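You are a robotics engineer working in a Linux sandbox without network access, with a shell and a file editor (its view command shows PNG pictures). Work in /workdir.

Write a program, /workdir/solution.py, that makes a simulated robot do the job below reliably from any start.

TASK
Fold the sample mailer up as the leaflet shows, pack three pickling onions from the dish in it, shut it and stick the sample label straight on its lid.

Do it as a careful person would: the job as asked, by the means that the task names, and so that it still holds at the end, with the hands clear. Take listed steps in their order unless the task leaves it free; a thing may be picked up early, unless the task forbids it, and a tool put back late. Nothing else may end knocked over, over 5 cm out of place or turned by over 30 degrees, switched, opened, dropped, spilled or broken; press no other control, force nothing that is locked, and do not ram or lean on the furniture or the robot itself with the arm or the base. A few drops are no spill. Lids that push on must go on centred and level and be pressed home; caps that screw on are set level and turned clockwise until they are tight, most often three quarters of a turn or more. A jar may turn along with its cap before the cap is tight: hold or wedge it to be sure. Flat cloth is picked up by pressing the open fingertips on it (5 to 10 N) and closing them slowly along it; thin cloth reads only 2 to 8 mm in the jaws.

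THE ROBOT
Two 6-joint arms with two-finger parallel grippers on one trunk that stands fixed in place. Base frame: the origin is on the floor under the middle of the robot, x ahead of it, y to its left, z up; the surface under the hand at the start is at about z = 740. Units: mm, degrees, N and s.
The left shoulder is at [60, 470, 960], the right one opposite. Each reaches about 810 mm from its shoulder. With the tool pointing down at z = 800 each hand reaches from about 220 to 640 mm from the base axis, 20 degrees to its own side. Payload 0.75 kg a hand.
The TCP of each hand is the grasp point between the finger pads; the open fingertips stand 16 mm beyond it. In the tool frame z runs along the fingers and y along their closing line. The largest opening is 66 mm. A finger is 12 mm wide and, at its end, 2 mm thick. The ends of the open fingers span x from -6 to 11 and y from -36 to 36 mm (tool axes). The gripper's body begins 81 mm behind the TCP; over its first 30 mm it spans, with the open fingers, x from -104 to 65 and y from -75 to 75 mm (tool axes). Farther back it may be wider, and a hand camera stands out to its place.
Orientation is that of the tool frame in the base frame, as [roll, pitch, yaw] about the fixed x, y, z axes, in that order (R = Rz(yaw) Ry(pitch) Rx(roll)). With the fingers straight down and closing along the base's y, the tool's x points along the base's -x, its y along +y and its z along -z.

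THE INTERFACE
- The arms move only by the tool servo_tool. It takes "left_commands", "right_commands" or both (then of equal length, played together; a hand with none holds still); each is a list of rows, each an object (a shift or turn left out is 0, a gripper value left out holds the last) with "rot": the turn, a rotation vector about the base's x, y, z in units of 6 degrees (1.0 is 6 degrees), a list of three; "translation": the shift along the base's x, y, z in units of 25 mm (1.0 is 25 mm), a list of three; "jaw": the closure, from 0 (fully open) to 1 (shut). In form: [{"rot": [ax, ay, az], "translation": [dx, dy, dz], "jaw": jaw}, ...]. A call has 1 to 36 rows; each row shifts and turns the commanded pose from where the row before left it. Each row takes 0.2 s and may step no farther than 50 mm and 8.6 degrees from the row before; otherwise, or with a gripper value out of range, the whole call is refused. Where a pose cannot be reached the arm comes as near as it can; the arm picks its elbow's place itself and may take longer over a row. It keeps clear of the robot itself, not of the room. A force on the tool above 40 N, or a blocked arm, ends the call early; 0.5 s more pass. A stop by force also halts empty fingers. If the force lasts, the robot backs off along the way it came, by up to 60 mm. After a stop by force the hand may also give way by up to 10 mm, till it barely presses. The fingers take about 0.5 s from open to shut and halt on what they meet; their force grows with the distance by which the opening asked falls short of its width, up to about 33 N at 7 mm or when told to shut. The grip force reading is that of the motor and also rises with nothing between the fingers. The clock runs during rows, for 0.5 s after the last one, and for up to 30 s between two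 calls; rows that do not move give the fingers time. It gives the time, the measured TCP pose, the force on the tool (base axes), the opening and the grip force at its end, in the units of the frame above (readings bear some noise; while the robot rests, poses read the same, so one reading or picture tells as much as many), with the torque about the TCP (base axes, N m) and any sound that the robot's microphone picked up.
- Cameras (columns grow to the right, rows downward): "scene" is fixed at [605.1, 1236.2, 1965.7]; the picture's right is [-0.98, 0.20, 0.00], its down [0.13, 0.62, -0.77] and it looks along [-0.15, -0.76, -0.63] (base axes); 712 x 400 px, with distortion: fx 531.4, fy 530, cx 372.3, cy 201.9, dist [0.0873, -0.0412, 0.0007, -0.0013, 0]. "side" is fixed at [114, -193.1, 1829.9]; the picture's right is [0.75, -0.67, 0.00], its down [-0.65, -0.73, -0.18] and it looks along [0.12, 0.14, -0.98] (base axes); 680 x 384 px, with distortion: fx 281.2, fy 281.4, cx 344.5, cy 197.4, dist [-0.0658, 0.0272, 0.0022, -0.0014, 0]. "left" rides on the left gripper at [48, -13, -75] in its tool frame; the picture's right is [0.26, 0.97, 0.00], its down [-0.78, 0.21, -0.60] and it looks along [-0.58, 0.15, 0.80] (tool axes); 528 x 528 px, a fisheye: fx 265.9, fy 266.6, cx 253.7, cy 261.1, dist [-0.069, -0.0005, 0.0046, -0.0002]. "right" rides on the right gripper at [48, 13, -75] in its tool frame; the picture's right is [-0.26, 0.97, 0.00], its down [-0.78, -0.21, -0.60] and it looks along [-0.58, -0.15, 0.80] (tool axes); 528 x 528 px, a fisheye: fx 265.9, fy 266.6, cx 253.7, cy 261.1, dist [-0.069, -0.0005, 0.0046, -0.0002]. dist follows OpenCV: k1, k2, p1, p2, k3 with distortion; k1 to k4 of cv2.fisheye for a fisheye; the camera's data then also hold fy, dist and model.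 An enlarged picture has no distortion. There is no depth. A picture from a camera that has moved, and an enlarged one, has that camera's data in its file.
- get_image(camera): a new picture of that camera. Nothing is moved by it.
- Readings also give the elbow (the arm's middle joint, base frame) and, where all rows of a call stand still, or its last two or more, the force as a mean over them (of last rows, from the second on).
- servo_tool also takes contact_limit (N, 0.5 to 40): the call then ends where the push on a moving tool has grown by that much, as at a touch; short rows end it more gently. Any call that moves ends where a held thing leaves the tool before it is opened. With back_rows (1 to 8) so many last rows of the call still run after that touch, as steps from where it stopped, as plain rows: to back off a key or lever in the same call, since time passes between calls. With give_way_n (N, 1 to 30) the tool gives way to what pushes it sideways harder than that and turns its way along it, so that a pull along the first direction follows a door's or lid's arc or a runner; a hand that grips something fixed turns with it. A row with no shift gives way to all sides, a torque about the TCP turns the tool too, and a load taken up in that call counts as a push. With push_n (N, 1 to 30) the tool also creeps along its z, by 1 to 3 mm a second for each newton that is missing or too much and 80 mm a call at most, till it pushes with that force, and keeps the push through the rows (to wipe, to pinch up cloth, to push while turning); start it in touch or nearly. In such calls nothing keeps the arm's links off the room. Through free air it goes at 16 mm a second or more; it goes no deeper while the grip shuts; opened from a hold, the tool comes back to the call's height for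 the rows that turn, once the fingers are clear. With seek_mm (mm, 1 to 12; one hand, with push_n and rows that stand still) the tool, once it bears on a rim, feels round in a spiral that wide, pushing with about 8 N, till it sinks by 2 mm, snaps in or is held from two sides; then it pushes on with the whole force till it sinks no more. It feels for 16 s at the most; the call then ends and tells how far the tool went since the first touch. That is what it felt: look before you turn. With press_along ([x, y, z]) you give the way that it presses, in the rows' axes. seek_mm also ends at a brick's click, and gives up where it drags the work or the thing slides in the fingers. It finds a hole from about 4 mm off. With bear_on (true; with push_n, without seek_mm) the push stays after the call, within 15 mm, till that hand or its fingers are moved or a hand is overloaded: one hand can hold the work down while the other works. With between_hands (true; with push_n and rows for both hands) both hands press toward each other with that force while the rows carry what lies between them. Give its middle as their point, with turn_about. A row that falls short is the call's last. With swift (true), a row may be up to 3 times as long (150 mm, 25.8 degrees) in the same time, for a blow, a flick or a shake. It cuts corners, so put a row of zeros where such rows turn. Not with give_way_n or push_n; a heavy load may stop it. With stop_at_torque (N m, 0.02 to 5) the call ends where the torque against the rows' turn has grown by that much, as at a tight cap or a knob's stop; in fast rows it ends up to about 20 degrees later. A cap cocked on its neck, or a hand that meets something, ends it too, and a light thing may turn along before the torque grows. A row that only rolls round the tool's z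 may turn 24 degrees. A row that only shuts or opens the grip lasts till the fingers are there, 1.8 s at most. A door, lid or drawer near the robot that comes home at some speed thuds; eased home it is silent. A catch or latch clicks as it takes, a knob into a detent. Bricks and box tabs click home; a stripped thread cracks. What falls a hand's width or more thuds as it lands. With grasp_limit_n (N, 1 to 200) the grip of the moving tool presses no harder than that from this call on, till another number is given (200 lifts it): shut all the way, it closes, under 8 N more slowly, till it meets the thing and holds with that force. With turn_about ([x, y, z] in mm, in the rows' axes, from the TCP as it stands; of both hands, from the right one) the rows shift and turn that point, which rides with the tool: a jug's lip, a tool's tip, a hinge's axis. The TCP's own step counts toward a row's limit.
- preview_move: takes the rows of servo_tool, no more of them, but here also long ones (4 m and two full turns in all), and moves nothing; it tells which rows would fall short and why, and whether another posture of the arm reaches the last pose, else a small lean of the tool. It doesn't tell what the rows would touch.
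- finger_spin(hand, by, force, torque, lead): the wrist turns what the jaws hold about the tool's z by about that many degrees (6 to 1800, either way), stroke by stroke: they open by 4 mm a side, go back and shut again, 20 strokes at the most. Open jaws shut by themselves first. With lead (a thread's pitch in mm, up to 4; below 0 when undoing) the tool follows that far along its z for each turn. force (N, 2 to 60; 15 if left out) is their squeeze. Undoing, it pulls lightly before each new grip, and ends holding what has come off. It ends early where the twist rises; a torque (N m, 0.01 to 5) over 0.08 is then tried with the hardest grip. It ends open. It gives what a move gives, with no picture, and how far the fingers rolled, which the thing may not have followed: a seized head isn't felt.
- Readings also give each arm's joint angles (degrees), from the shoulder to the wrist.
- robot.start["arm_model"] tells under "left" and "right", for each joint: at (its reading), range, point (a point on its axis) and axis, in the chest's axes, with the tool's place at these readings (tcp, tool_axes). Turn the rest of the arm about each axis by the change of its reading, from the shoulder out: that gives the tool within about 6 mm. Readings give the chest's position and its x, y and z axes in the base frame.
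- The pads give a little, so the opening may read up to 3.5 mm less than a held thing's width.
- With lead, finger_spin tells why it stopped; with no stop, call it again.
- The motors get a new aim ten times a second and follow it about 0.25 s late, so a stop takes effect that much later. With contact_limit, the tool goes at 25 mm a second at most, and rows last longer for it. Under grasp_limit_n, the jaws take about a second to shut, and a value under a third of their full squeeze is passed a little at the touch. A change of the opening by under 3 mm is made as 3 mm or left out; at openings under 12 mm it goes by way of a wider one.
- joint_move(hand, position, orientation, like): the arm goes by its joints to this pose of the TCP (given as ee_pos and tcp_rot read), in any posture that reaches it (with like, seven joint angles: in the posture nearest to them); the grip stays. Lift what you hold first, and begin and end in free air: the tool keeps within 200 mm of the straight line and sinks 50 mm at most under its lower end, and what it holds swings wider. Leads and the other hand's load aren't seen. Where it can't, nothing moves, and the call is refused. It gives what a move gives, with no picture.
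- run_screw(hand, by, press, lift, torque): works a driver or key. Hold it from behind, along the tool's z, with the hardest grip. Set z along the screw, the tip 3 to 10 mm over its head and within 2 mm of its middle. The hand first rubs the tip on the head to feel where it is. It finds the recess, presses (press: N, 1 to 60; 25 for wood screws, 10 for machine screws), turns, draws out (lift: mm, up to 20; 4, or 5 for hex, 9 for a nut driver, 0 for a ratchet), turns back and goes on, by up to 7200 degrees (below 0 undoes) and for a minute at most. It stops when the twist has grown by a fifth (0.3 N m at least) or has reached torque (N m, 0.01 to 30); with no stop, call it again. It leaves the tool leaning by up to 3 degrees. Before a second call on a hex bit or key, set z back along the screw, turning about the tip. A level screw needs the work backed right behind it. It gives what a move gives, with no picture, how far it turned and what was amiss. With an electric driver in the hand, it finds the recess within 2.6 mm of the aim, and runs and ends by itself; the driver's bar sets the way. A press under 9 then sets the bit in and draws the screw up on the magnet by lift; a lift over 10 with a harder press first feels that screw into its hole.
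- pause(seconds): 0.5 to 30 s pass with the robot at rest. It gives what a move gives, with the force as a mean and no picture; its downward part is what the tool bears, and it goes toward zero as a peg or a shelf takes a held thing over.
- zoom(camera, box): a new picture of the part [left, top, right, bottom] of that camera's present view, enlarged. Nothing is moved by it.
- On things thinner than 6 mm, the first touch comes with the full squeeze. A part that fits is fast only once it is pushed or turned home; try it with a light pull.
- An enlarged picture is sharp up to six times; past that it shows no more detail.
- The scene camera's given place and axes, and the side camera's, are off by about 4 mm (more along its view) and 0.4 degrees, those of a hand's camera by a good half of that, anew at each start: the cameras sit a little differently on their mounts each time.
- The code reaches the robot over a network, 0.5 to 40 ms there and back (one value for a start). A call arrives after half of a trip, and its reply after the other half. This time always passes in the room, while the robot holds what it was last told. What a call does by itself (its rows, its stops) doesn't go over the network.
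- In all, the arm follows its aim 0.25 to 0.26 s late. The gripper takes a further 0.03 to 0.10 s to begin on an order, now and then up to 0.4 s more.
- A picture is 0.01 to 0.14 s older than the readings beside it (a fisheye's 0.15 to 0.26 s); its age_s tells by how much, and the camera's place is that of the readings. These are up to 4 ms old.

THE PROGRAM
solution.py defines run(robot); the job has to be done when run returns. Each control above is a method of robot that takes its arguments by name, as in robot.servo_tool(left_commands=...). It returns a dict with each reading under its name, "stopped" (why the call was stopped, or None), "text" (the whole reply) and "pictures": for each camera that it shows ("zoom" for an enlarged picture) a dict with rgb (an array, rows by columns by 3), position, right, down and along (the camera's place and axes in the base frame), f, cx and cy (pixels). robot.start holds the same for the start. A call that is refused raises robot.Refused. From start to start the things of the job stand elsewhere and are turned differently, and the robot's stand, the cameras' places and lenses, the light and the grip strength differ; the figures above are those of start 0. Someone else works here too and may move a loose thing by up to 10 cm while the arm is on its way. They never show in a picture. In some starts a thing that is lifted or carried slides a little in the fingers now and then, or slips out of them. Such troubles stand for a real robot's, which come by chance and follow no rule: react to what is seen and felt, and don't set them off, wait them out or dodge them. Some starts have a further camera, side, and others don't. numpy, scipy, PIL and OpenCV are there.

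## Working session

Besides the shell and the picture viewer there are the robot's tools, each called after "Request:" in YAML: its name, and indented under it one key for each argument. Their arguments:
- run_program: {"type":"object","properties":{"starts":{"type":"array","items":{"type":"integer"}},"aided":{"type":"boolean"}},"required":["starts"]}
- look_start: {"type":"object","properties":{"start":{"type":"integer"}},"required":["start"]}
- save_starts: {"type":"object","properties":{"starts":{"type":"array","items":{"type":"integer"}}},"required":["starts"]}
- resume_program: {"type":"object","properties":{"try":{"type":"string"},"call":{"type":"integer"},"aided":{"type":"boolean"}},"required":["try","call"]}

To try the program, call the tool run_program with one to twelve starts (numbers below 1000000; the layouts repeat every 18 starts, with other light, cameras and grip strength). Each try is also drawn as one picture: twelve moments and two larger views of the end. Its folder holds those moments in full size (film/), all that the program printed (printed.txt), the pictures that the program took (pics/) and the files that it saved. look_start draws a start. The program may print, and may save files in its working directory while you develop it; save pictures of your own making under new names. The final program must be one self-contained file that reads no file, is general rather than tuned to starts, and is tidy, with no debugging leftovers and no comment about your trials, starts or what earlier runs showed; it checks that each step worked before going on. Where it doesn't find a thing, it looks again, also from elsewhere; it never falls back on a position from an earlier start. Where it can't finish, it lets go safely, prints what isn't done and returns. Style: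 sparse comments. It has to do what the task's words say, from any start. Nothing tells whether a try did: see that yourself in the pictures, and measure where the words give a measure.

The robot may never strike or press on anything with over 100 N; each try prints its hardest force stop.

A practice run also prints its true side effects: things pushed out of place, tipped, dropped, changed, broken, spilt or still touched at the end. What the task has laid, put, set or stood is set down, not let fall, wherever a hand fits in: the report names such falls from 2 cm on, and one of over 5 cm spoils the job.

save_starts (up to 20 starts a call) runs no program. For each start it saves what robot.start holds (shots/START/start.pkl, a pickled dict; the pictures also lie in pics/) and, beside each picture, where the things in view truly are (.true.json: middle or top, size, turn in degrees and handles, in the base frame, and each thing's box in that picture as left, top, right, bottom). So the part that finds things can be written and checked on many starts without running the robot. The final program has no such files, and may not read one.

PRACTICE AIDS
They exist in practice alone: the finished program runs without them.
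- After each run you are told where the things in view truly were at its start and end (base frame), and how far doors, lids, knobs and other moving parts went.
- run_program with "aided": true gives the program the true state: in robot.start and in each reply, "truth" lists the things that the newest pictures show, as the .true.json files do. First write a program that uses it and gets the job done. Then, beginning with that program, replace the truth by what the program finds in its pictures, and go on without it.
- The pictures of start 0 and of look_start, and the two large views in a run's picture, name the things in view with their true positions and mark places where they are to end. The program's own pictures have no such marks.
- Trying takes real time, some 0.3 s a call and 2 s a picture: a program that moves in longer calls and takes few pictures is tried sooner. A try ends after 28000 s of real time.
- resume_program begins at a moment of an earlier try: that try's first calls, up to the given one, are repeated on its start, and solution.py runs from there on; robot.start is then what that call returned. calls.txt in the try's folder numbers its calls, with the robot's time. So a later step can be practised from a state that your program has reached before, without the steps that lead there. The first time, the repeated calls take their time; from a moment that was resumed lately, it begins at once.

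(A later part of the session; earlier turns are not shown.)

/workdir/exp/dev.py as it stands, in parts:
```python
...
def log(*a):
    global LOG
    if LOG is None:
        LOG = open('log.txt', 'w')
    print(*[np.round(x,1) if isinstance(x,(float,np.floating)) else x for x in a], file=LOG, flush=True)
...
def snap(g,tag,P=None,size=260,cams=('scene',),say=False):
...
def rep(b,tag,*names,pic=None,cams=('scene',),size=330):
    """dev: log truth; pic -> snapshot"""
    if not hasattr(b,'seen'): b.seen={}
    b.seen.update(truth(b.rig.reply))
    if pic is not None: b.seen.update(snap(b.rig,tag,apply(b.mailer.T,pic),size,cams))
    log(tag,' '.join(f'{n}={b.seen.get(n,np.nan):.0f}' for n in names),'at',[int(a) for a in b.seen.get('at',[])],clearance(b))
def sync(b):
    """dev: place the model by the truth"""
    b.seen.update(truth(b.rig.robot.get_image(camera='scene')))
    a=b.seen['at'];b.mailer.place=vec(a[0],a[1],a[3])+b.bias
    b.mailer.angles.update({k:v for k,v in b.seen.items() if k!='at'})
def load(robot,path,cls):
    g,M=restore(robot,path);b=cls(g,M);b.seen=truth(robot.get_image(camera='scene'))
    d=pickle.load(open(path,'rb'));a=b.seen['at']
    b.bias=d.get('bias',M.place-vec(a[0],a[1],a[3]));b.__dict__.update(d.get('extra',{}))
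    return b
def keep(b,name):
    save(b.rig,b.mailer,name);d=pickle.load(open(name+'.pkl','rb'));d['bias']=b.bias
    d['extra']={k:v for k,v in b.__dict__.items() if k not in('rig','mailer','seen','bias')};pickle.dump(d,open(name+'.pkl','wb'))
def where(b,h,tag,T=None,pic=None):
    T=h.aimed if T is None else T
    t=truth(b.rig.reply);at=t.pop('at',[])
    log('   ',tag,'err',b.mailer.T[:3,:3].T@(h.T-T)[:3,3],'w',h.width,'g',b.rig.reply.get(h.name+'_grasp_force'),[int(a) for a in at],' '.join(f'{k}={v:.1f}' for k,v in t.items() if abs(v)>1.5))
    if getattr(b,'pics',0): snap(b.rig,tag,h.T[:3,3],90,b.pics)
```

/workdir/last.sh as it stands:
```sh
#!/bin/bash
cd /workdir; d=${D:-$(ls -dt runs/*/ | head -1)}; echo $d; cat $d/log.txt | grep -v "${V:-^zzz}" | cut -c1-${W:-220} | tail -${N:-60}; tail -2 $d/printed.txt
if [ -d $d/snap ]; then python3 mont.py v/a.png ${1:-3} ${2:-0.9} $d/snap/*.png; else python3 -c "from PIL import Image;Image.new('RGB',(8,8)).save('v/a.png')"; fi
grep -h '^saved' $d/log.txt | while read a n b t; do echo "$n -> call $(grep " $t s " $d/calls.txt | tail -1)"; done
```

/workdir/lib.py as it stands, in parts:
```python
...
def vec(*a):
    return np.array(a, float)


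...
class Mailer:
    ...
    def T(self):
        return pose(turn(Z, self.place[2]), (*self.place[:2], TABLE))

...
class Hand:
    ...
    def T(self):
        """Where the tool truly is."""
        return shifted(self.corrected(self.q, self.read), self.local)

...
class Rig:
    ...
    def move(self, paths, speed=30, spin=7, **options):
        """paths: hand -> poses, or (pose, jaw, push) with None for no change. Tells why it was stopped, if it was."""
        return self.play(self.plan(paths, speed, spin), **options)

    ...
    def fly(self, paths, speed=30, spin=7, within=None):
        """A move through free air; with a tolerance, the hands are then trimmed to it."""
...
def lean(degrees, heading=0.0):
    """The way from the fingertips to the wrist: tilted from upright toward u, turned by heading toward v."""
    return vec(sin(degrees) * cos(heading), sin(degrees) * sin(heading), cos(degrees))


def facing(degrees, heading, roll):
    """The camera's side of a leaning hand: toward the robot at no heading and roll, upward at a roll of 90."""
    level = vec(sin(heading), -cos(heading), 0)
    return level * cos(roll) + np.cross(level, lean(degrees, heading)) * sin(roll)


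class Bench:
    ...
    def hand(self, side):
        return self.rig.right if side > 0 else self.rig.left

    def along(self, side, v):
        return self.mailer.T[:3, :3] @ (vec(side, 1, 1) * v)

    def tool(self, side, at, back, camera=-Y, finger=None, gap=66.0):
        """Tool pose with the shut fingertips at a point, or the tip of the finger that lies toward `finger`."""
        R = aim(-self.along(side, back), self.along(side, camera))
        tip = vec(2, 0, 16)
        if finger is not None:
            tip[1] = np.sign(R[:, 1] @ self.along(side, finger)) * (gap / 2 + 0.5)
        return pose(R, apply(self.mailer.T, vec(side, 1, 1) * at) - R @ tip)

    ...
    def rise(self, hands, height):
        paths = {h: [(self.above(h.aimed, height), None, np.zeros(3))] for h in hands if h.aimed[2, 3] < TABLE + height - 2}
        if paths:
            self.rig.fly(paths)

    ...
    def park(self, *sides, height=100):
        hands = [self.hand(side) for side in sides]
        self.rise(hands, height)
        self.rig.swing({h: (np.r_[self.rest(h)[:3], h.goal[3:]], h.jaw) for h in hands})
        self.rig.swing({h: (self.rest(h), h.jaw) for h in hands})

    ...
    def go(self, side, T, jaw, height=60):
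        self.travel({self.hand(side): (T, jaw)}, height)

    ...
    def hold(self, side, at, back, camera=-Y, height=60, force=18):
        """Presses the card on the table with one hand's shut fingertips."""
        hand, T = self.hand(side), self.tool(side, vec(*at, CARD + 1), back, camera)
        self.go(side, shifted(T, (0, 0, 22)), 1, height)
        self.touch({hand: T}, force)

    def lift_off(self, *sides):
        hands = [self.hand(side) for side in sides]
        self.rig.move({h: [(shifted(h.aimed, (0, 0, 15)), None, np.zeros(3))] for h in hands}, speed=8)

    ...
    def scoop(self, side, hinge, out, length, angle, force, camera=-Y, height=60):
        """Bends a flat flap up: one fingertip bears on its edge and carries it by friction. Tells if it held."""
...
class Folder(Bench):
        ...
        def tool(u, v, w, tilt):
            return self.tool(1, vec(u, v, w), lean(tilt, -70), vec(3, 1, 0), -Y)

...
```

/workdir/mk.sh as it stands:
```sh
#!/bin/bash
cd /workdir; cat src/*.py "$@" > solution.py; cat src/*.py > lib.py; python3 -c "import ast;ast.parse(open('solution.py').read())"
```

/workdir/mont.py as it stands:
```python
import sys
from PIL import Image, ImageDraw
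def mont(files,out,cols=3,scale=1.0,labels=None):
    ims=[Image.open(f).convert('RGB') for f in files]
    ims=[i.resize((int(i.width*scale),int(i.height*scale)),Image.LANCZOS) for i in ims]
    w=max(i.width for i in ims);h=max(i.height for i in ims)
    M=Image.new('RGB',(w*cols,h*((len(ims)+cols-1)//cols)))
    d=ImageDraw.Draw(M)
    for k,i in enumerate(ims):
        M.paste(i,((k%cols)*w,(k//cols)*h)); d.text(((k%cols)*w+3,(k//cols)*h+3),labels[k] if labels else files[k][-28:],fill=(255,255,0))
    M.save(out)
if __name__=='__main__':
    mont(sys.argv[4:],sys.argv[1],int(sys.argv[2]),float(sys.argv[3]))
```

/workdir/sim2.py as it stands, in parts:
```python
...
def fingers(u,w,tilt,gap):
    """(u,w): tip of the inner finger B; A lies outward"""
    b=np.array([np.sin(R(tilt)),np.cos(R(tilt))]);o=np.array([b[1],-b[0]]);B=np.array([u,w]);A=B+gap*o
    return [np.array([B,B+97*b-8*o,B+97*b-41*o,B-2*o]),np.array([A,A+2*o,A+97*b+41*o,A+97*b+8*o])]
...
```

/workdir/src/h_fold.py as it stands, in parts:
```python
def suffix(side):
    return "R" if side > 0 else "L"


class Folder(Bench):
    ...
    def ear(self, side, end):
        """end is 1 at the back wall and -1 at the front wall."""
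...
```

Request:
resume_program:
  try: "044_start7"
  call: 212
  aided: true

```text
start 7: the program ran to its end; ended at 363 s after 43 calls; force stops 0; side effects: ship box is still touched; ship box left inner is still touched; picture: runs/045_start7/film.png
truly, at the start (base frame, mm): sample mailer middle [338.0, -23.0, 741.0], turned -60.0 degrees; pickling onion middle [272.0, 278.0, 764.0], turned -90.0 degrees; sample mailer inside top [341.0, -21.0, 743.0], turned -60.0 degrees; pickling onion middle [348.0, 272.0, 765.0], turned -90.0 degrees; pickling onion middle [424.0, 277.0, 763.0], turned -90.0 degrees; sample label middle [338.0, -425.0, 815.0], turned -69.0 degrees; sample mailer front wall middle [261.0, -67.0, 741.0], turned to 0.0 degrees (shut 90.0, open 0.0); sample mailer right outer wall middle [403.0, -136.0, 741.0], turned to -0.0 degrees (shut 90.0, open 0.0); sample mailer right front ear middle [322.0, -170.0, 741.0], turned to -0.0 degrees (shut 90.0, open 0.0); dish middle [348.0, 277.0, 749.0], turned -90.0 degrees; sample mailer right wall top middle [421.0, -167.0, 741.0], turned to 0.0 degrees (shut 90.0, open 0.0); sample mailer left back ear middle [353.0, 125.0, 741.0], turned to 0.0 degrees (shut 90.0, open 0.0); sample mailer left lid wing middle [435.0, 162.0, 741.0], turned to 0.0 degrees (shut 90.0, open 0.0); sample mailer back wall middle [415.0, 22.0, 741.0], turned to -0.0 degrees (shut 90.0, open 0.0); sample mailer right back ear middle [473.0, -83.0, 741.0], turned to 0.0 degrees (shut 90.0, open 0.0); sample mailer right inner wall middle [439.0, -198.0, 741.0], turned to 0.0 degrees (shut 90.0, open 0.0)
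truly, at the end (base frame, mm): sample mailer middle [423.0, -29.0, 741.0], turned -83.0 degrees; pickling onion middle [272.0, 278.0, 764.0], turned -90.0 degrees; sample mailer inside top [427.0, -29.0, 743.0], turned -83.0 degrees; pickling onion middle [348.0, 272.0, 765.0], turned -90.0 degrees; pickling onion middle [424.0, 277.0, 763.0], turned -90.0 degrees; sample label middle [338.0, -425.0, 815.0], turned -69.0 degrees; sample mailer left inner wall middle [414.0, 43.0, 791.0], turned to 113.5 degrees (shut 90.0, open 0.0); sample mailer left outer wall middle [411.0, 68.0, 774.0], turned to 89.5 degrees (shut 90.0, open 0.0); sample mailer left wall top middle [412.0, 68.0, 810.0], turned to 20.0 degrees (shut 90.0, open 0.0); sample mailer left front ear middle [371.0, 60.0, 778.0], turned to 89.4 degrees (shut 90.0, open 0.0); sample mailer left back ear middle [456.0, 70.0, 780.0], turned to 89.3 degrees (shut 90.0, open 0.0); sample mailer right outer wall middle [439.0, -159.0, 742.0], turned to 0.2 degrees (shut 90.0, open 0.0); sample mailer front wall middle [358.0, -37.0, 772.0], turned to 73.8 degrees (shut 90.0, open 0.0); sample mailer right front ear middle [371.0, -156.0, 771.0], turned to -4.8 degrees (shut 90.0, open 0.0); sample mailer back wall middle [491.0, -21.0, 772.0], turned to 68.3 degrees (shut 90.0, open 0.0); sample mailer right back ear middle [505.0, -140.0, 770.0], turned to -1.0 degrees (shut 90.0, open 0.0)
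truly, parts that move: sample mailer front wall turns from 90 (shut) to 0 (open) degrees: 0 at the start, 0 to 145.2 on the way, 73.8 at the end; sample mailer right outer wall turns from 90 (shut) to 0 (open) degrees: -0 at the start, -0 to 0.2 on the way, 0.2 at the end; sample mailer right front ear turns from 90 (shut) to 0 (open) degrees: -0 at the start, -4.8 to 0.3 on the way, -4.8 at the end; sample mailer right wall top turns from 90 (shut) to 0 (open) degrees: 0 at the start, 0 to 0.9 on the way, 0.5 at the end; sample mailer left back ear turns from 90 (shut) to 0 (open) degrees: 0 at the start, -1.2 to 126.3 on the way, 89.3 at the end; sample mailer left lid wing turns from 90 (shut) to 0 (open) degrees: 0 at the start, -0.5 to 0 on the way, -0.4 at the end; sample mailer back wall turns from 90 (shut) to 0 (open) degrees: -0 at the start, -0 to 72.8 on the way, 68.3 at the end; sample mailer right back ear turns from 90 (shut) to 0 (open) degrees: 0 at the start, -1.1 to 0 on the way, -1 at the end
```

```bash
cd /workdir && V=touch ./last.sh 4 0.6
```

```text
runs/045_start7/
    edge err [-5.9 -0.2  0.1] w 65.9 g 0.1 [423, -28, 741, -83, 0] front=73.8 frontearR=-4.8 back=72.8
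    seat err [-5.  -0.3 -0.3] w 64.0 g 3.9 [423, -28, 741, -83, 0] front=73.8 frontearR=-4.8 back=72.8
    top err [ 7.4 -1.6  4.1] w 3.0 g 6.4 [423, -29, 741, -83, 0] innerL=52.8 topL=19.3 front=73.8 outerL=4.9 frontearR=-4.8 backearL=67.7 back=72.8 frontearL=79.2
scoop False outerL=0 topL=7 innerL=24 front=74 back=73 frontearL=79 backearL=68 at [423, -29, 741, -83, 0] 
saved s8 t 344.0
p0 outerL=0 topL=7 innerL=24 front=74 back=73 frontearL=79 backearL=68 at [423, -29, 741, -83, 0] 
p1 outerL=1 topL=12 innerL=36 front=74 back=73 frontearL=79 backearL=68 at [423, -29, 741, -83, 0] 
p2 outerL=7 topL=15 innerL=44 front=74 back=73 frontearL=79 backearL=68 at [423, -29, 741, -83, 0] 
p3 outerL=37 topL=9 innerL=24 front=74 back=73 frontearL=79 backearL=68 at [423, -29, 741, -83, 0] 
p4 outerL=66 topL=8 innerL=24 front=74 back=68 frontearL=81 backearL=78 at [423, -29, 741, -83, 0] 
p5 outerL=86 topL=8 innerL=24 front=74 back=68 frontearL=88 backearL=88 at [423, -29, 741, -83, 0] 
p6 outerL=84 topL=9 innerL=25 front=74 back=68 frontearL=87 backearL=87 at [423, -29, 741, -83, 0] 
p7 outerL=88 topL=10 innerL=30 front=74 back=68 frontearL=89 backearL=89 at [423, -29, 741, -83, 0] 
p8 outerL=92 topL=16 innerL=42 front=74 back=68 frontearL=98 backearL=96 at [423, -29, 741, -83, 0] 
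p9 outerL=95 topL=23 innerL=69 front=74 back=68 frontearL=107 backearL=103 at [423, -29, 741, -83, 0] 
p10 outerL=90 topL=20 innerL=114 front=74 back=68 frontearL=89 backearL=89 at [423, -29, 741, -83, 0] 
saved s9 t 362.8
s8 -> call 232 344.0 s zoom
s9 -> call 254 362.8 s servo_tool
```

View /workdir/v/a.png

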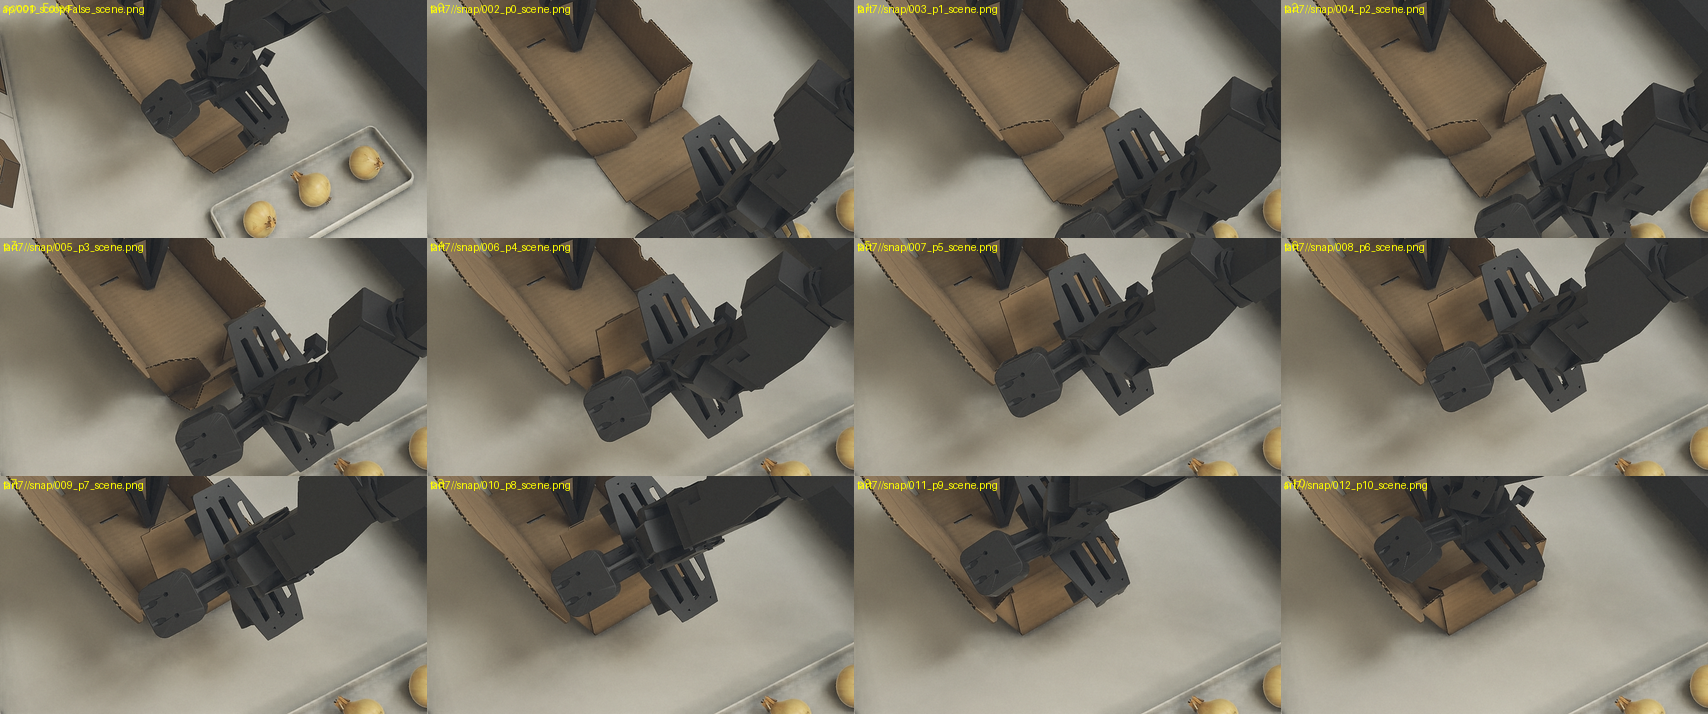

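```bash
cd /workdir && cat > exp/e14.py <<'E'

def run(robot):
    b=load(robot,'/workdir/runs/045_start7/s9.pkl',Folder);g=b.rig;L,R=g.hands
    side=-1;hand=L;S='L'
    N=('outerL','topL','innerL','front','back','frontearL','backearL')
    def at(u,w,tilt,gap,fu=0,fw=0,v=-5):
        return b.tool(side,vec(u,v,w),lean(tilt,0),-Y,-X,gap),1-gap/66,b.along(side,vec(fu,0,fw))
    b.lift_off(1);b.park(1)
    for k,p in enumerate(((68,30,6,34),(76,26,4,26),(83,24,2,18),(89,22,0,11),(92,22,0,4))):
        g.move({hand:[at(*p)]*2},speed=4,spin=4,grasp_limit_n=20);rep(b,f'p{k}',*N,pic=(-70,0,40),size=160)
        log(hand.width,g.reply['left_grasp_force'],g.reply['text'][-200:] if 'click' in g.reply['text'] else '')
    keep(b,'s10')
    g.move({hand:[at(80,22,0,30)]*2,},speed=4);g.fly({hand:[at(80,130,0,30)]});rep(b,'end',*N,pic=(-70,0,40),size=160)
    snap(g,'h',cams=('left',));snap(g,'h',b.mailer.T[:3,3],cams=('side',) if 'side' in g.views else ())
E
./mk.sh exp/dev.py exp/e14.py
```

```text
(no output)
```

Request:
resume_program:
  try: "045_start7"
  call: 254
  aided: true

```text
start 7: the program ran to its end; ended at 383 s after 21 calls; force stops 0; side effects: ship box left side is still touched; ship box left inner is still touched; picture: runs/046_start7/film.png
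truly, at the start (base frame, mm): sample mailer middle [338.0, -23.0, 741.0], turned -60.0 degrees; pickling onion middle [272.0, 278.0, 764.0], turned -90.0 degrees; sample mailer inside top [341.0, -21.0, 743.0], turned -60.0 degrees; pickling onion middle [348.0, 272.0, 765.0], turned -90.0 degrees; pickling onion middle [424.0, 277.0, 763.0], turned -90.0 degrees; sample label middle [338.0, -425.0, 815.0], turned -69.0 degrees; sample mailer front wall middle [261.0, -67.0, 741.0], turned to 0.0 degrees (shut 90.0, open 0.0); sample mailer right outer wall middle [403.0, -136.0, 741.0], turned to -0.0 degrees (shut 90.0, open 0.0); sample mailer right front ear middle [322.0, -170.0, 741.0], turned to -0.0 degrees (shut 90.0, open 0.0); dish middle [348.0, 277.0, 749.0], turned -90.0 degrees; sample mailer right wall top middle [421.0, -167.0, 741.0], turned to 0.0 degrees (shut 90.0, open 0.0); sample mailer left back ear middle [353.0, 125.0, 741.0], turned to 0.0 degrees (shut 90.0, open 0.0); sample mailer left lid wing middle [435.0, 162.0, 741.0], turned to 0.0 degrees (shut 90.0, open 0.0); sample mailer back wall middle [415.0, 22.0, 741.0], turned to -0.0 degrees (shut 90.0, open 0.0); sample mailer right back ear middle [473.0, -83.0, 741.0], turned to 0.0 degrees (shut 90.0, open 0.0); sample mailer right inner wall middle [439.0, -198.0, 741.0], turned to 0.0 degrees (shut 90.0, open 0.0)
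truly, at the end (base frame, mm): sample mailer middle [416.0, 0.0, 805.0], turned -83.0 degrees; pickling onion middle [272.0, 278.0, 764.0], turned -90.0 degrees; sample mailer inside top [420.0, 0.0, 806.0], turned -83.0 degrees; pickling onion middle [348.0, 272.0, 765.0], turned -90.0 degrees; pickling onion middle [424.0, 277.0, 763.0], turned -90.0 degrees; sample label middle [338.0, -425.0, 815.0], turned -69.0 degrees; sample mailer left inner wall middle [410.0, 55.0, 873.0], turned to 112.3 degrees (shut 90.0, open 0.0); sample mailer left wall top middle [409.0, 71.0, 900.0], turned to 25.1 degrees (shut 90.0, open 0.0); sample mailer left outer wall middle [407.0, 83.0, 867.0], turned to 89.4 degrees (shut 90.0, open 0.0); sample mailer left front ear middle [367.0, 74.0, 870.0], turned to 89.3 degrees (shut 90.0, open 0.0); sample mailer left back ear middle [452.0, 84.0, 871.0], turned to 89.2 degrees (shut 90.0, open 0.0); sample mailer front wall middle [353.0, -17.0, 835.0], turned to 73.8 degrees (shut 90.0, open 0.0); sample mailer back wall middle [486.0, -1.0, 833.0], turned to 67.5 degrees (shut 90.0, open 0.0); sample mailer left lid wing middle [511.0, 83.0, 944.0], turned to -0.4 degrees (shut 90.0, open 0.0); sample mailer lid middle [523.0, -22.0, 909.0], turned to -0.1 degrees (shut 90.0, open 0.0); sample mailer right inner wall middle [439.0, -192.0, 748.0], turned to 2.6 degrees (shut 90.0, open 0.0)
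truly, parts that move: sample mailer front wall turns from 90 (shut) to 0 (open) degrees: 0 at the start, 0 to 73.8 on the way, 73.8 at the end; sample mailer right outer wall turns from 90 (shut) to 0 (open) degrees: -0 at the start, -0 to 0.2 on the way, 0.1 at the end; sample mailer right front ear turns from 90 (shut) to 0 (open) degrees: -0 at the start, -4.8 to -0 on the way, -4.8 at the end; sample mailer right wall top turns from 90 (shut) to 0 (open) degrees: 0 at the start, 0 to 0.6 on the way, 0.5 at the end; sample mailer left back ear turns from 90 (shut) to 0 (open) degrees: 0 at the start, 0 to 103 on the way, 89.2 at the end; sample mailer left lid wing turns from 90 (shut) to 0 (open) degrees: 0 at the start, -0.4 to 0 on the way, -0.4 at the end; sample mailer back wall turns from 90 (shut) to 0 (open) degrees: -0 at the start, -0 to 72.8 on the way, 67.5 at the end; sample mailer right back ear turns from 90 (shut) to 0 (open) degrees: 0 at the start, -1.1 to 0 on the way, -1 at the end
```

```bash
cd /workdir && V=touch ./last.sh 4 0.6
```

```text
runs/046_start7/
p0 outerL=90 topL=23 innerL=115 front=74 back=68 frontearL=90 backearL=89 at [423, -28, 741, -83, 0] 
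37.4 17.3 
p1 outerL=89 topL=27 innerL=112 front=74 back=68 frontearL=89 backearL=89 at [423, -28, 741, -83, 0] 
37.0 18.9 
p2 outerL=89 topL=27 innerL=112 front=74 back=68 frontearL=89 backearL=89 at [422, -27, 741, -83, 0] 
37.0 18.7 
p3 outerL=89 topL=28 innerL=112 front=74 back=68 frontearL=89 backearL=89 at [422, -27, 741, -83, 0] 
37.0 18.9 
p4 outerL=89 topL=28 innerL=112 front=74 back=68 frontearL=89 backearL=89 at [422, -27, 741, -83, 0] 
37.0 18.5 
saved s10 t 379.8
end outerL=89 topL=25 innerL=112 front=74 back=68 frontearL=89 backearL=89 at [416, 0, 804, -83, 18] 
s10 -> call 270 379.8 s zoom
```

View /workdir/v/a.png

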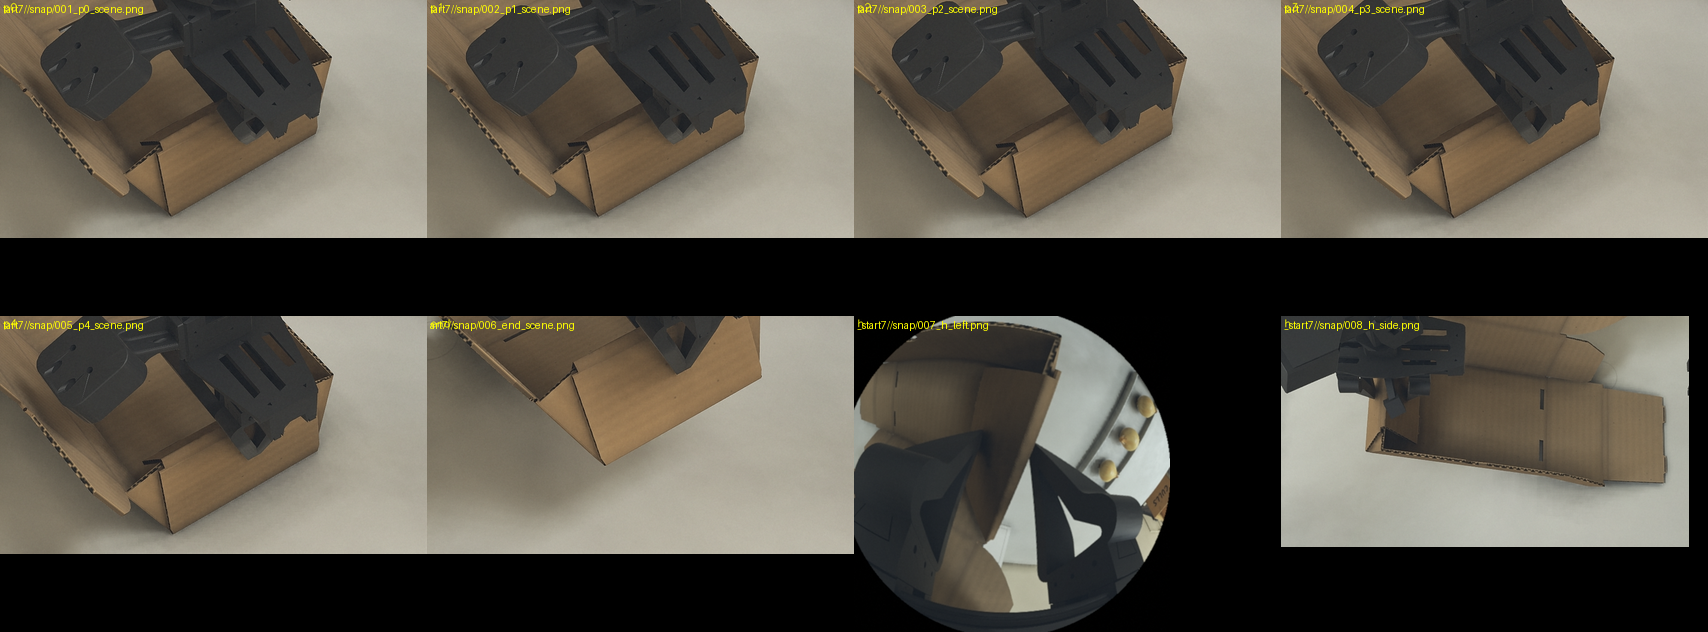

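```bash
cd /workdir && python3 mont.py v/a.png 2 1.2 runs/046_start7/snap/005*.png runs/046_start7/snap/007*.png runs/046_start7/snap/008*.png runs/045_start7/snap/012*.png
```

```text
(no output)
```

View /workdir/v/a.png

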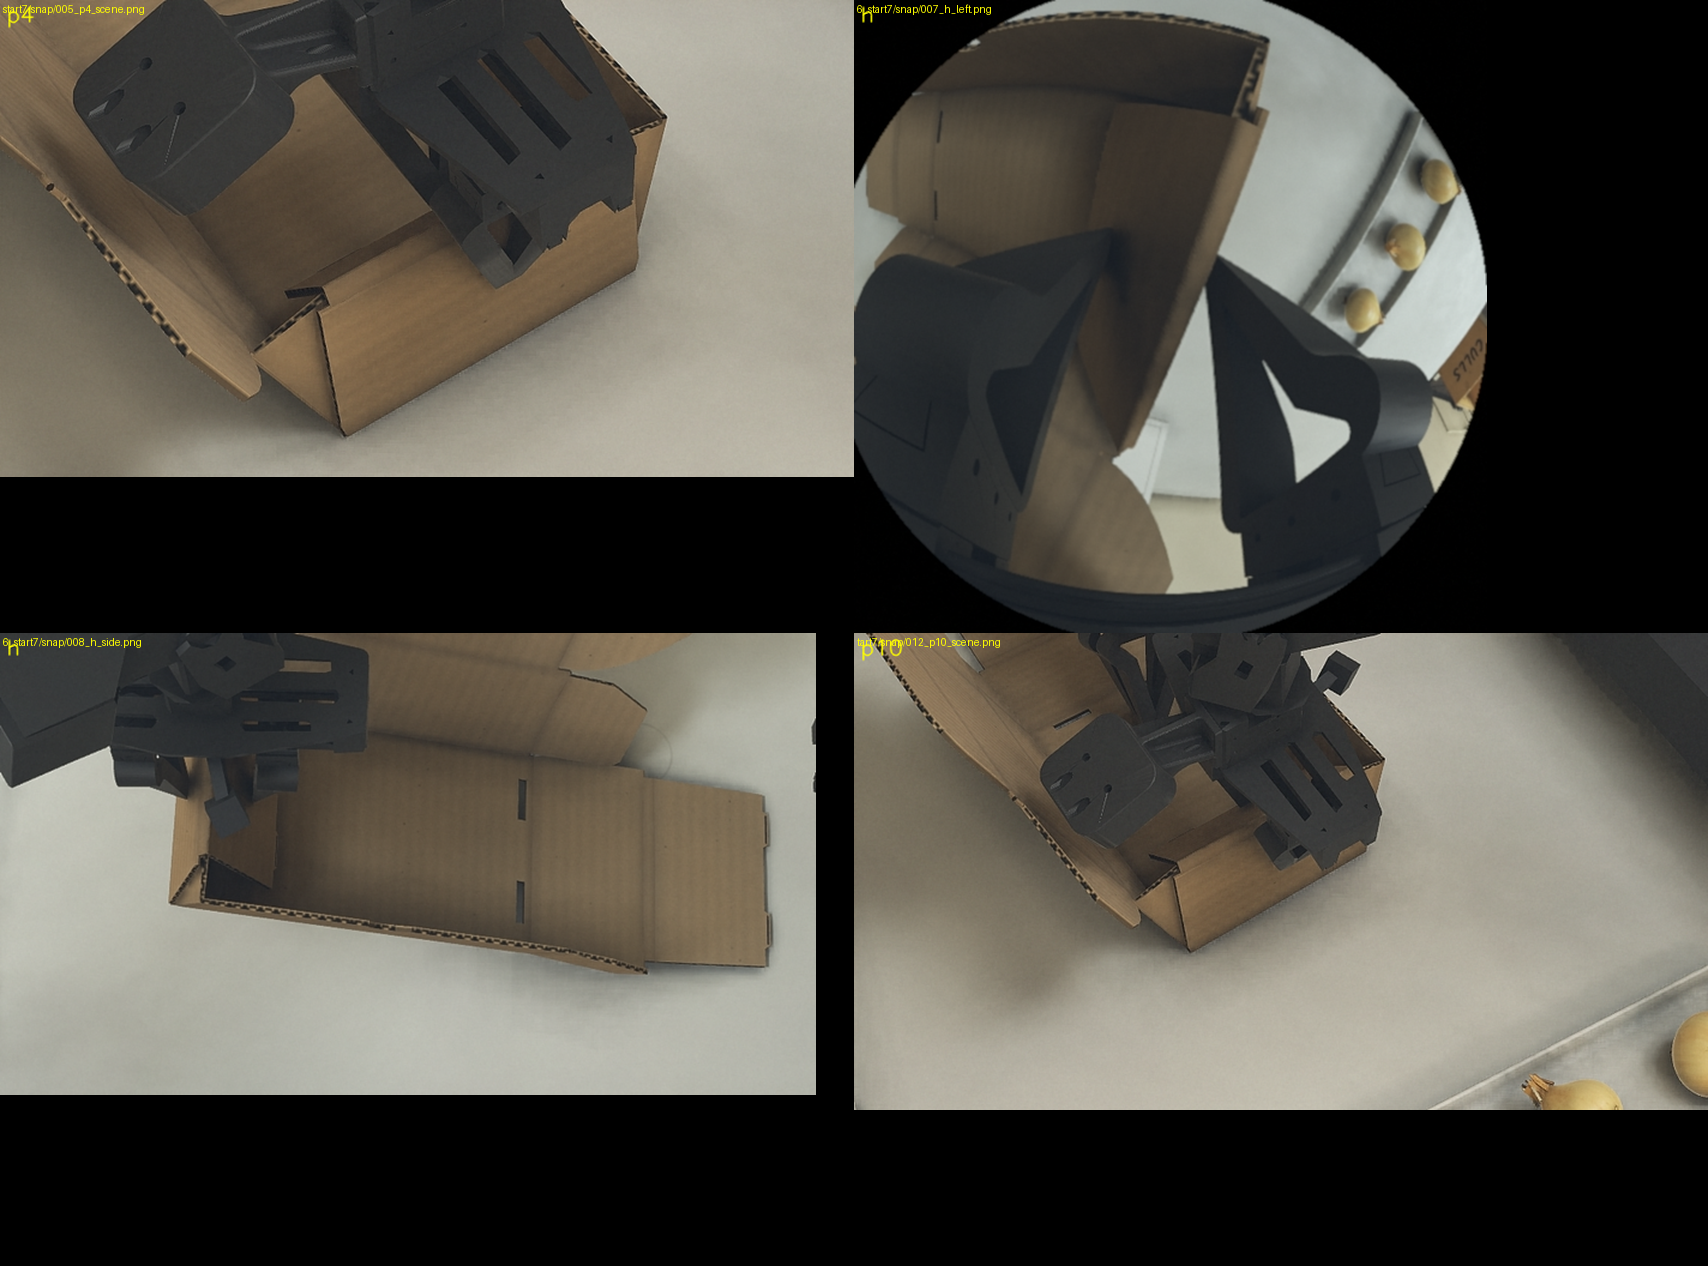

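```bash
cd /workdir
cat >> src/h_fold.py <<'E'

    def roll_pose(self, side, u, w, tilt, gap, force=0.0):
        return self.tool(side, vec(u, -5, w), lean(tilt), -Y, -X, gap), 1 - gap / 66, self.along(side, -force * X)

    def roll(self, side):
        """Sweeps a side strip up and over the ears, ending with the wall between the open fingers."""
        rig, hand, s = self.rig, self.hand(side), suffix(side)
        self.scoop(side, (166.6, 0), (1, 0), 67.7, 30, 4.5, height=75)
        rep(self, 'scoop', 'outer' + s, 'top' + s, 'inner' + s)
        rig.fly({hand: [self.roll_pose(side, 250, 35, 20, 0), self.roll_pose(side, 245, 20, 25, 0)]})
        path = ((228, 8, 30, 0), (200, 15, 38, 0), (175, 28, 45, 0, 1), (150, 45, 45, 0, 1), (125, 60, 45, 0, 1),
                (104, 68, 45, 0, 2), (98, 90, 45, 30, 2), (82, 100, 40, 66, 2), (66, 92, 35, 66, 1), (54, 70, 25, 62),
                (54, 50, 12, 52))
        rig.move({hand: [self.roll_pose(side, *p) for p in path]}, speed=6, spin=4)
        rep(self, 'rolled', 'outer' + s, 'top' + s, 'inner' + s, 'front', 'back', pic=(0, 0, 40))
E
cat > exp/e15.py <<'E'

def run(robot):
    b=load(robot,'/workdir/runs/044_start7/s6.pkl',Folder);g=b.rig;L,R=g.hands;sync(b)
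    b.hold(-1,(40,2),lean(39,-7),facing(39,-7,141),height=90)
    b.ear(1,-1);b.ear(1,1);b.lift_off(-1);b.park(-1);sync(b)
    b.hold(1,(45,-5),lean(25,-15),Y,height=100)
    b.ear(-1,-1);b.ear(-1,1);sync(b);keep(b,'s7')
    b.roll(-1);b.lift_off(1);b.rise([R],100);sync(b);keep(b,'s8')
E
./mk.sh exp/dev.py exp/e15.py; ANG="dict(back=72,front=74)" LIM=4 python3 dry.py
```

```text
  ! hold>go>travel>swing 789 hands -26
  ! ear>go>travel>swing 911 r:feeder -1
  ! ear 912 r:fing-frontearR 1
  ! ear 919 r:fing-frontearR -6, r:feeder -8
  ! ear 912 r:fing-backearR -2
  ! ear 919 r:fing-backearR -7, r:feeder -8
  ! hold 790 r:fing-frontearR -2, right q7 165
  ! ear 912 l:fing-frontearL 1
  ! ear 919 l:fing-frontearL -7
  ! ear 912 l:fing-backearL -2
  ! ear 919 l:fing-backearL -6
  ! roll 934 l:fing-frontearL 3, l:onions -4
  ! lift_off 794 right q7 165
```

Request:
resume_program:
  try: "044_start7"
  call: 180
  aided: true

```text
start 7: the program crashed; ended at 399 s after 92 calls; force stops 0; side effects: ship box is still touched; picture: runs/047_start7/film.png
truly, at the start (base frame, mm): sample mailer middle [338.0, -23.0, 741.0], turned -60.0 degrees; pickling onion middle [272.0, 278.0, 764.0], turned -90.0 degrees; sample mailer inside top [341.0, -21.0, 743.0], turned -60.0 degrees; pickling onion middle [348.0, 272.0, 765.0], turned -90.0 degrees; pickling onion middle [424.0, 277.0, 763.0], turned -90.0 degrees; sample label middle [338.0, -425.0, 815.0], turned -69.0 degrees; sample mailer front wall middle [261.0, -67.0, 741.0], turned to 0.0 degrees (shut 90.0, open 0.0); sample mailer right outer wall middle [403.0, -136.0, 741.0], turned to -0.0 degrees (shut 90.0, open 0.0); sample mailer right front ear middle [322.0, -170.0, 741.0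], turned to -0.0 degrees (shut 90.0, open 0.0); dish middle [348.0, 277.0, 749.0], turned -90.0 degrees; sample mailer right wall top middle [421.0, -167.0, 741.0], turned to 0.0 degrees (shut 90.0, open 0.0); sample mailer left back ear middle [353.0, 125.0, 741.0], turned to 0.0 degrees (shut 90.0, open 0.0); sample mailer left lid wing middle [435.0, 162.0, 741.0], turned to 0.0 degrees (shut 90.0, open 0.0); sample mailer back wall middle [415.0, 22.0, 741.0], turned to -0.0 degrees (shut 90.0, open 0.0); sample mailer right back ear middle [473.0, -83.0, 741.0], turned to 0.0 degrees (shut 90.0, open 0.0); sample mailer right inner wall middle [439.0, -198.0, 741.0], turned to 0.0 degrees (shut 90.0, open 0.0)
truly, at the end (base frame, mm): sample mailer middle [412.0, -28.0, 741.0], turned -82.0 degrees; pickling onion middle [272.0, 278.0, 764.0], turned -90.0 degrees; sample mailer inside top [416.0, -28.0, 743.0], turned -82.0 degrees; pickling onion middle [348.0, 272.0, 765.0], turned -90.0 degrees; pickling onion middle [424.0, 277.0, 763.0], turned -90.0 degrees; sample label middle [338.0, -425.0, 815.0], turned -69.0 degrees; sample mailer left inner wall middle [384.0, 172.0, 742.0], turned to 0.7 degrees (shut 90.0, open 0.0); sample mailer left wall top middle [389.0, 137.0, 742.0], turned to -0.7 degrees (shut 90.0, open 0.0); sample mailer right front ear middle [382.0, -139.0, 778.0], turned to 65.9 degrees (shut 90.0, open 0.0); sample mailer right back ear middle [471.0, -126.0, 779.0], turned to 67.2 degrees (shut 90.0, open 0.0); sample mailer right outer wall middle [430.0, -158.0, 741.0], turned to 0.0 degrees (shut 90.0, open 0.0); sample mailer front wall middle [346.0, -38.0, 772.0], turned to 70.9 degrees (shut 90.0, open 0.0); sample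 mailer left outer wall middle [394.0, 101.0, 742.0], turned to 0.1 degrees (shut 90.0, open 0.0); sample mailer back wall middle [479.0, -19.0, 772.0], turned to 70.3 degrees (shut 90.0, open 0.0); dish middle [348.0, 277.0, 749.0], turned -90.0 degrees; sample mailer right wall top middle [435.0, -194.0, 742.0], turned to 0.3 degrees (shut 90.0, open 0.0)
truly, parts that move: sample mailer front wall turns from 90 (shut) to 0 (open) degrees: 0 at the start, 0 to 145.2 on the way, 70.9 at the end; sample mailer right outer wall turns from 90 (shut) to 0 (open) degrees: -0 at the start, -0 to 0.3 on the way, 0 at the end; sample mailer right front ear turns from 90 (shut) to 0 (open) degrees: -0 at the start, -4.8 to 137.1 on the way, 65.9 at the end; sample mailer right wall top turns from 90 (shut) to 0 (open) degrees: 0 at the start, 0 to 0.9 on the way, 0.3 at the end; sample mailer left back ear turns from 90 (shut) to 0 (open) degrees: 0 at the start, -1.2 to 123.2 on the way, 65.8 at the end; sample mailer left lid wing turns from 90 (shut) to 0 (open) degrees: 0 at the start, -0.5 to 0 on the way, -0.4 at the end; sample mailer back wall turns from 90 (shut) to 0 (open) degrees: -0 at the start, -0 to 72.6 on the way, 70.3 at the end; sample mailer right back ear turns from 90 (shut) to 0 (open) degrees: 0 at the start, -1.1 to 125.5 on the way, 67.2 at the end
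Traceback (most recent call last):
  File "solution.py", line 1069, in run
    b.roll(-1);b.lift_off(1);b.rise([R],100);sync(b);keep(b,'s8')
    ~~~~~~^^^^
  File "solution.py", line 928, in roll
    self.scoop(side, (166.6, 0), (1, 0), 67.7, 30, 4.5, height=75)
    ~~~~~~~~~~^^^^^^^^^^^^^^^^^^^^^^^^^^^^^^^^^^^^^^^^^^^^^^^^^^^^
  File "solution.py", line 827, in scoop
    self.touch({hand: at(length + 5, 0)}, 4)
    ~~~~~~~~~~^^^^^^^^^^^^^^^^^^^^^^^^^^^^^^
  File "solution.py", line 780, in touch
    raise Failed("a hand felt no surface under it")
<run_path>.Failed: a hand felt no surface under it
```

```bash
cd /workdir && V=touch ./last.sh 3 0.6
```

```text
runs/047_start7/
frontearR frontearR=137 front=75 back=66 at [419, -27, 741, -83, 0] l:lump-frontearL 8
rest frontearR=74 front=75 back=66 at [419, -27, 741, -83, 0] l:lump-frontearL 8
backearR backearR=125 front=75 back=73 at [419, -27, 741, -83, 0] l:lump-frontearL 8
rest backearR=67 front=75 back=73 at [419, -27, 741, -83, 0] l:lump-frontearL 8
frontearL frontearL=141 front=71 back=72 at [413, -28, 741, -82, 0] r:rail-frontearR 12
rest frontearL=77 front=71 back=72 at [413, -28, 741, -82, 0] r:rail-frontearR 12
backearL backearL=122 front=71 back=70 at [412, -28, 741, -82, 0] r:rail-frontearR 12
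rest backearL=66 front=71 back=70 at [412, -28, 741, -82, 0] r:rail-frontearR 12
saved s7 t 380.1
    raise Failed("a hand felt no surface under it")
<run_path>.Failed: a hand felt no surface under it
s7 -> call 254 380.1 s get_image
```

View /workdir/v/a.png

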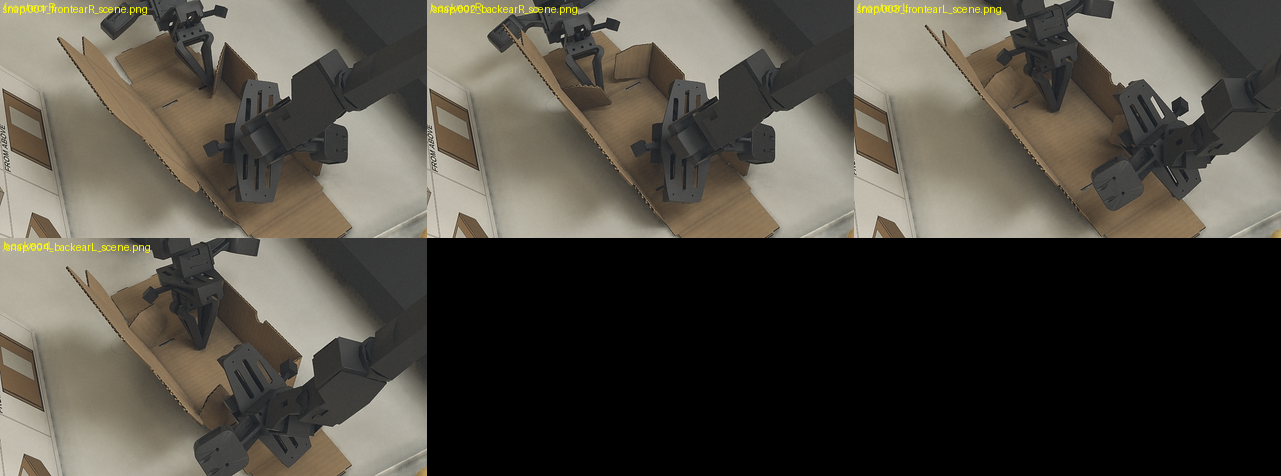

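```bash
cd /workdir && grep touch runs/047_start7/log.txt runs/045_start7/log.txt; tail -14 runs/047_start7/calls.txt | cut -c1-200; ls runs/047_start7/film | tail -3; python3 - <<'E'
import pickle,numpy as np
for p in ('044_start7/s6','044_start7/s7','047_start7/s7'):
    d=pickle.load(open(f'/workdir/runs/{p}.pkl','rb'));print(p,d['bias'],d['src']['left']['local'][:3],d['src']['right']['local'][:3])
E
```

```text
runs/047_start7/log.txt:   touch left [13.7 11.  10.7] xy [15.8 -3.9] [ 0.4  8.8 19. ]
runs/047_start7/log.txt:   touch right [5.  2.4 1.5 1.3] xy [ 0.1 -0.5] [-3.6 -3.9  5.4]
runs/045_start7/log.txt:   touch left [6.5 0.7 0.4 0.4] xy [-1.4  1.5] [-5.3  4.9 15.9]
259 388.2 s servo_tool
260 389.2 s servo_tool
261 390.1 s servo_tool
262 391.0 s servo_tool
263 392.0 s servo_tool
264 393.3 s servo_tool
265 394.0 s servo_tool
266 394.8 s servo_tool
267 395.5 s servo_tool
268 396.2 s servo_tool
269 397.0 s servo_tool
270 397.7 s servo_tool
271 398.4 s servo_tool
272 399.2 s servo_tool
09_361s.png
10_380s.png
11_399s.png
044_start7/s6 [ 3.74663478 -0.47906757 -0.10995163] [0.         0.         0.78936298] [ 0.         0.        -0.3503442]
044_start7/s7 [ 3.74663478 -0.47906757 -0.10995163] [0.         0.         0.78936298] [ 0.          0.         -1.48553702]
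047_start7/s7 [ 3.74663478 -0.47906757 -0.10995163] [ 0.          0.         -9.89410066] [ 0.         0.        -1.6315728]
```

```bash
cd /workdir && cat > exp/e15.py <<'E'

def run(robot):
    b=load(robot,'/workdir/runs/047_start7/s7.pkl',Folder);g=b.rig;L,R=g.hands;L.local[2]=0;sync(b)
    b.roll(-1);b.lift_off(1);b.rise([R],100);sync(b);keep(b,'s8')
    N=('outerL','topL','innerL','front','back','frontearR','backearR')
    def at(u,w,gap,f=0,t=50):
        return b.tool(1,vec(u,0,w),lean(t),facing(t,0,-90)),1-gap/66,-f*Z
    b.go(1,at(98,80,66)[0],0,100);rep(b,'over',*N,pic=(60,0,40),size=260)
    for k,p in enumerate(((95,63,66),(84,62,66,3),(80,61,66,8),(80,59,50,10),(80,57,36,12),(80,55,24,12))):
        g.move({R:[at(*p)]*2},speed=4);rep(b,f'p{k}',*N,pic=(60,0,40),size=260);where(b,R,'')
    keep(b,'s9')
E
./mk.sh exp/dev.py exp/e15.py; ANG="dict(back=72,front=74)" LIM=4 python3 dry.py
```

```text
  ! roll>scoop>go>travel>swing 928 r:fing-frontearR -2
  ! roll 934 l:onions -4, l:fing-frontearL 2
  ! lift_off 794 right q7 166
  ! go>travel>swing 760 r:fing-frontearR 1
  !  666 r:fing-frontearR 1, r:fing-backearR -3
  !  666 r:fing-frontearR -2
  !  666 r:fing-backearR 0
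```

Request:
resume_program:
  try: "047_start7"
  call: 254
  aided: true

```text
start 7: the program ran to its end; ended at 442 s after 46 calls; force stops 0; side effects: ship box left front ear is still touched; ship box right front ear is still touched; ship box right dust is still touched; ship box left dust is still touched; ship box right back ear is still touched; picture: runs/048_start7/film.png
truly, at the start (base frame, mm): sample mailer middle [338.0, -23.0, 741.0], turned -60.0 degrees; pickling onion middle [272.0, 278.0, 764.0], turned -90.0 degrees; sample mailer inside top [341.0, -21.0, 743.0], turned -60.0 degrees; pickling onion middle [348.0, 272.0, 765.0], turned -90.0 degrees; pickling onion middle [424.0, 277.0, 763.0], turned -90.0 degrees; sample label middle [338.0, -425.0, 815.0], turned -69.0 degrees; sample mailer front wall middle [261.0, -67.0, 741.0], turned to 0.0 degrees (shut 90.0, open 0.0); sample mailer right outer wall middle [403.0, -136.0, 741.0], turned to -0.0 degrees (shut 90.0, open 0.0); sample mailer right front ear middle [322.0, -170.0, 741.0], turned to -0.0 degrees (shut 90.0, open 0.0); dish middle [348.0, 277.0, 749.0], turned -90.0 degrees; sample mailer right wall top middle [421.0, -167.0, 741.0], turned to 0.0 degrees (shut 90.0, open 0.0); sample mailer left back ear middle [353.0, 125.0, 741.0], turned to 0.0 degrees (shut 90.0, open 0.0); sample mailer left lid wing middle [435.0, 162.0, 741.0], turned to 0.0 degrees (shut 90.0, open 0.0); sample mailer back wall middle [415.0, 22.0, 741.0], turned to -0.0 degrees (shut 90.0, open 0.0); sample mailer right back ear middle [473.0, -83.0, 741.0], turned to 0.0 degrees (shut 90.0, open 0.0); sample mailer right inner wall middle [439.0, -198.0, 741.0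], turned to 0.0 degrees (shut 90.0, open 0.0)
truly, at the end (base frame, mm): sample mailer middle [414.0, -30.0, 741.0], turned -83.0 degrees; pickling onion middle [272.0, 278.0, 764.0], turned -90.0 degrees; sample mailer inside top [418.0, -29.0, 743.0], turned -83.0 degrees; pickling onion middle [350.0, 251.0, 765.0], turned -93.0 degrees; pickling onion middle [424.0, 276.0, 763.0], turned -90.0 degrees; sample label middle [338.0, -425.0, 815.0], turned -69.0 degrees; sample mailer left front ear middle [352.0, 64.0, 780.0], turned to 76.0 degrees (shut 90.0, open 0.0); sample mailer right back ear middle [456.0, -120.0, 773.0], turned to 91.5 degrees (shut 90.0, open 0.0); sample mailer right front ear middle [376.0, -140.0, 780.0], turned to 65.9 degrees (shut 90.0, open 0.0); sample mailer left back ear middle [435.0, 79.0, 773.0], turned to 65.7 degrees (shut 90.0, open 0.0); sample mailer right outer wall middle [429.0, -160.0, 742.0], turned to 0.3 degrees (shut 90.0, open 0.0); sample mailer left outer wall middle [398.0, 100.0, 742.0], turned to 0.2 degrees (shut 90.0, open 0.0); sample mailer right wall top middle [434.0, -196.0, 742.0], turned to 0.3 degrees (shut 90.0, open 0.0); sample mailer right lid wing middle [501.0, -131.0, 858.0], turned to 8.1 degrees (shut 90.0, open 0.0); sample mailer left wall top middle [394.0, 136.0, 742.0], turned to -0.9 degrees (shut 90.0, open 0.0); sample mailer left lid wing middle [479.0, 90.0, 857.0], turned to -3.4 degrees (shut 90.0, open 0.0)
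truly, parts that move: sample mailer front wall turns from 90 (shut) to 0 (open) degrees: 0 at the start, 0 to 80.3 on the way, 63.7 at the end; sample mailer right outer wall turns from 90 (shut) to 0 (open) degrees: -0 at the start, -0 to 0.4 on the way, 0.3 at the end; sample mailer right front ear turns from 90 (shut) to 0 (open) degrees: -0 at the start, -4.8 to 137.1 on the way, 65.9 at the end; sample mailer right wall top turns from 90 (shut) to 0 (open) degrees: 0 at the start, 0 to 0.4 on the way, 0.3 at the end; sample mailer left back ear turns from 90 (shut) to 0 (open) degrees: 0 at the start, -1.1 to 123.2 on the way, 65.7 at the end; sample mailer left lid wing turns from 90 (shut) to 0 (open) degrees: 0 at the start, -3.4 to 0 on the way, -3.4 at the end; sample mailer back wall turns from 90 (shut) to 0 (open) degrees: -0 at the start, -0 to 72.6 on the way, 70.2 at the end; sample mailer right back ear turns from 90 (shut) to 0 (open) degrees: 0 at the start, -1.1 to 125.5 on the way, 91.5 at the end
```

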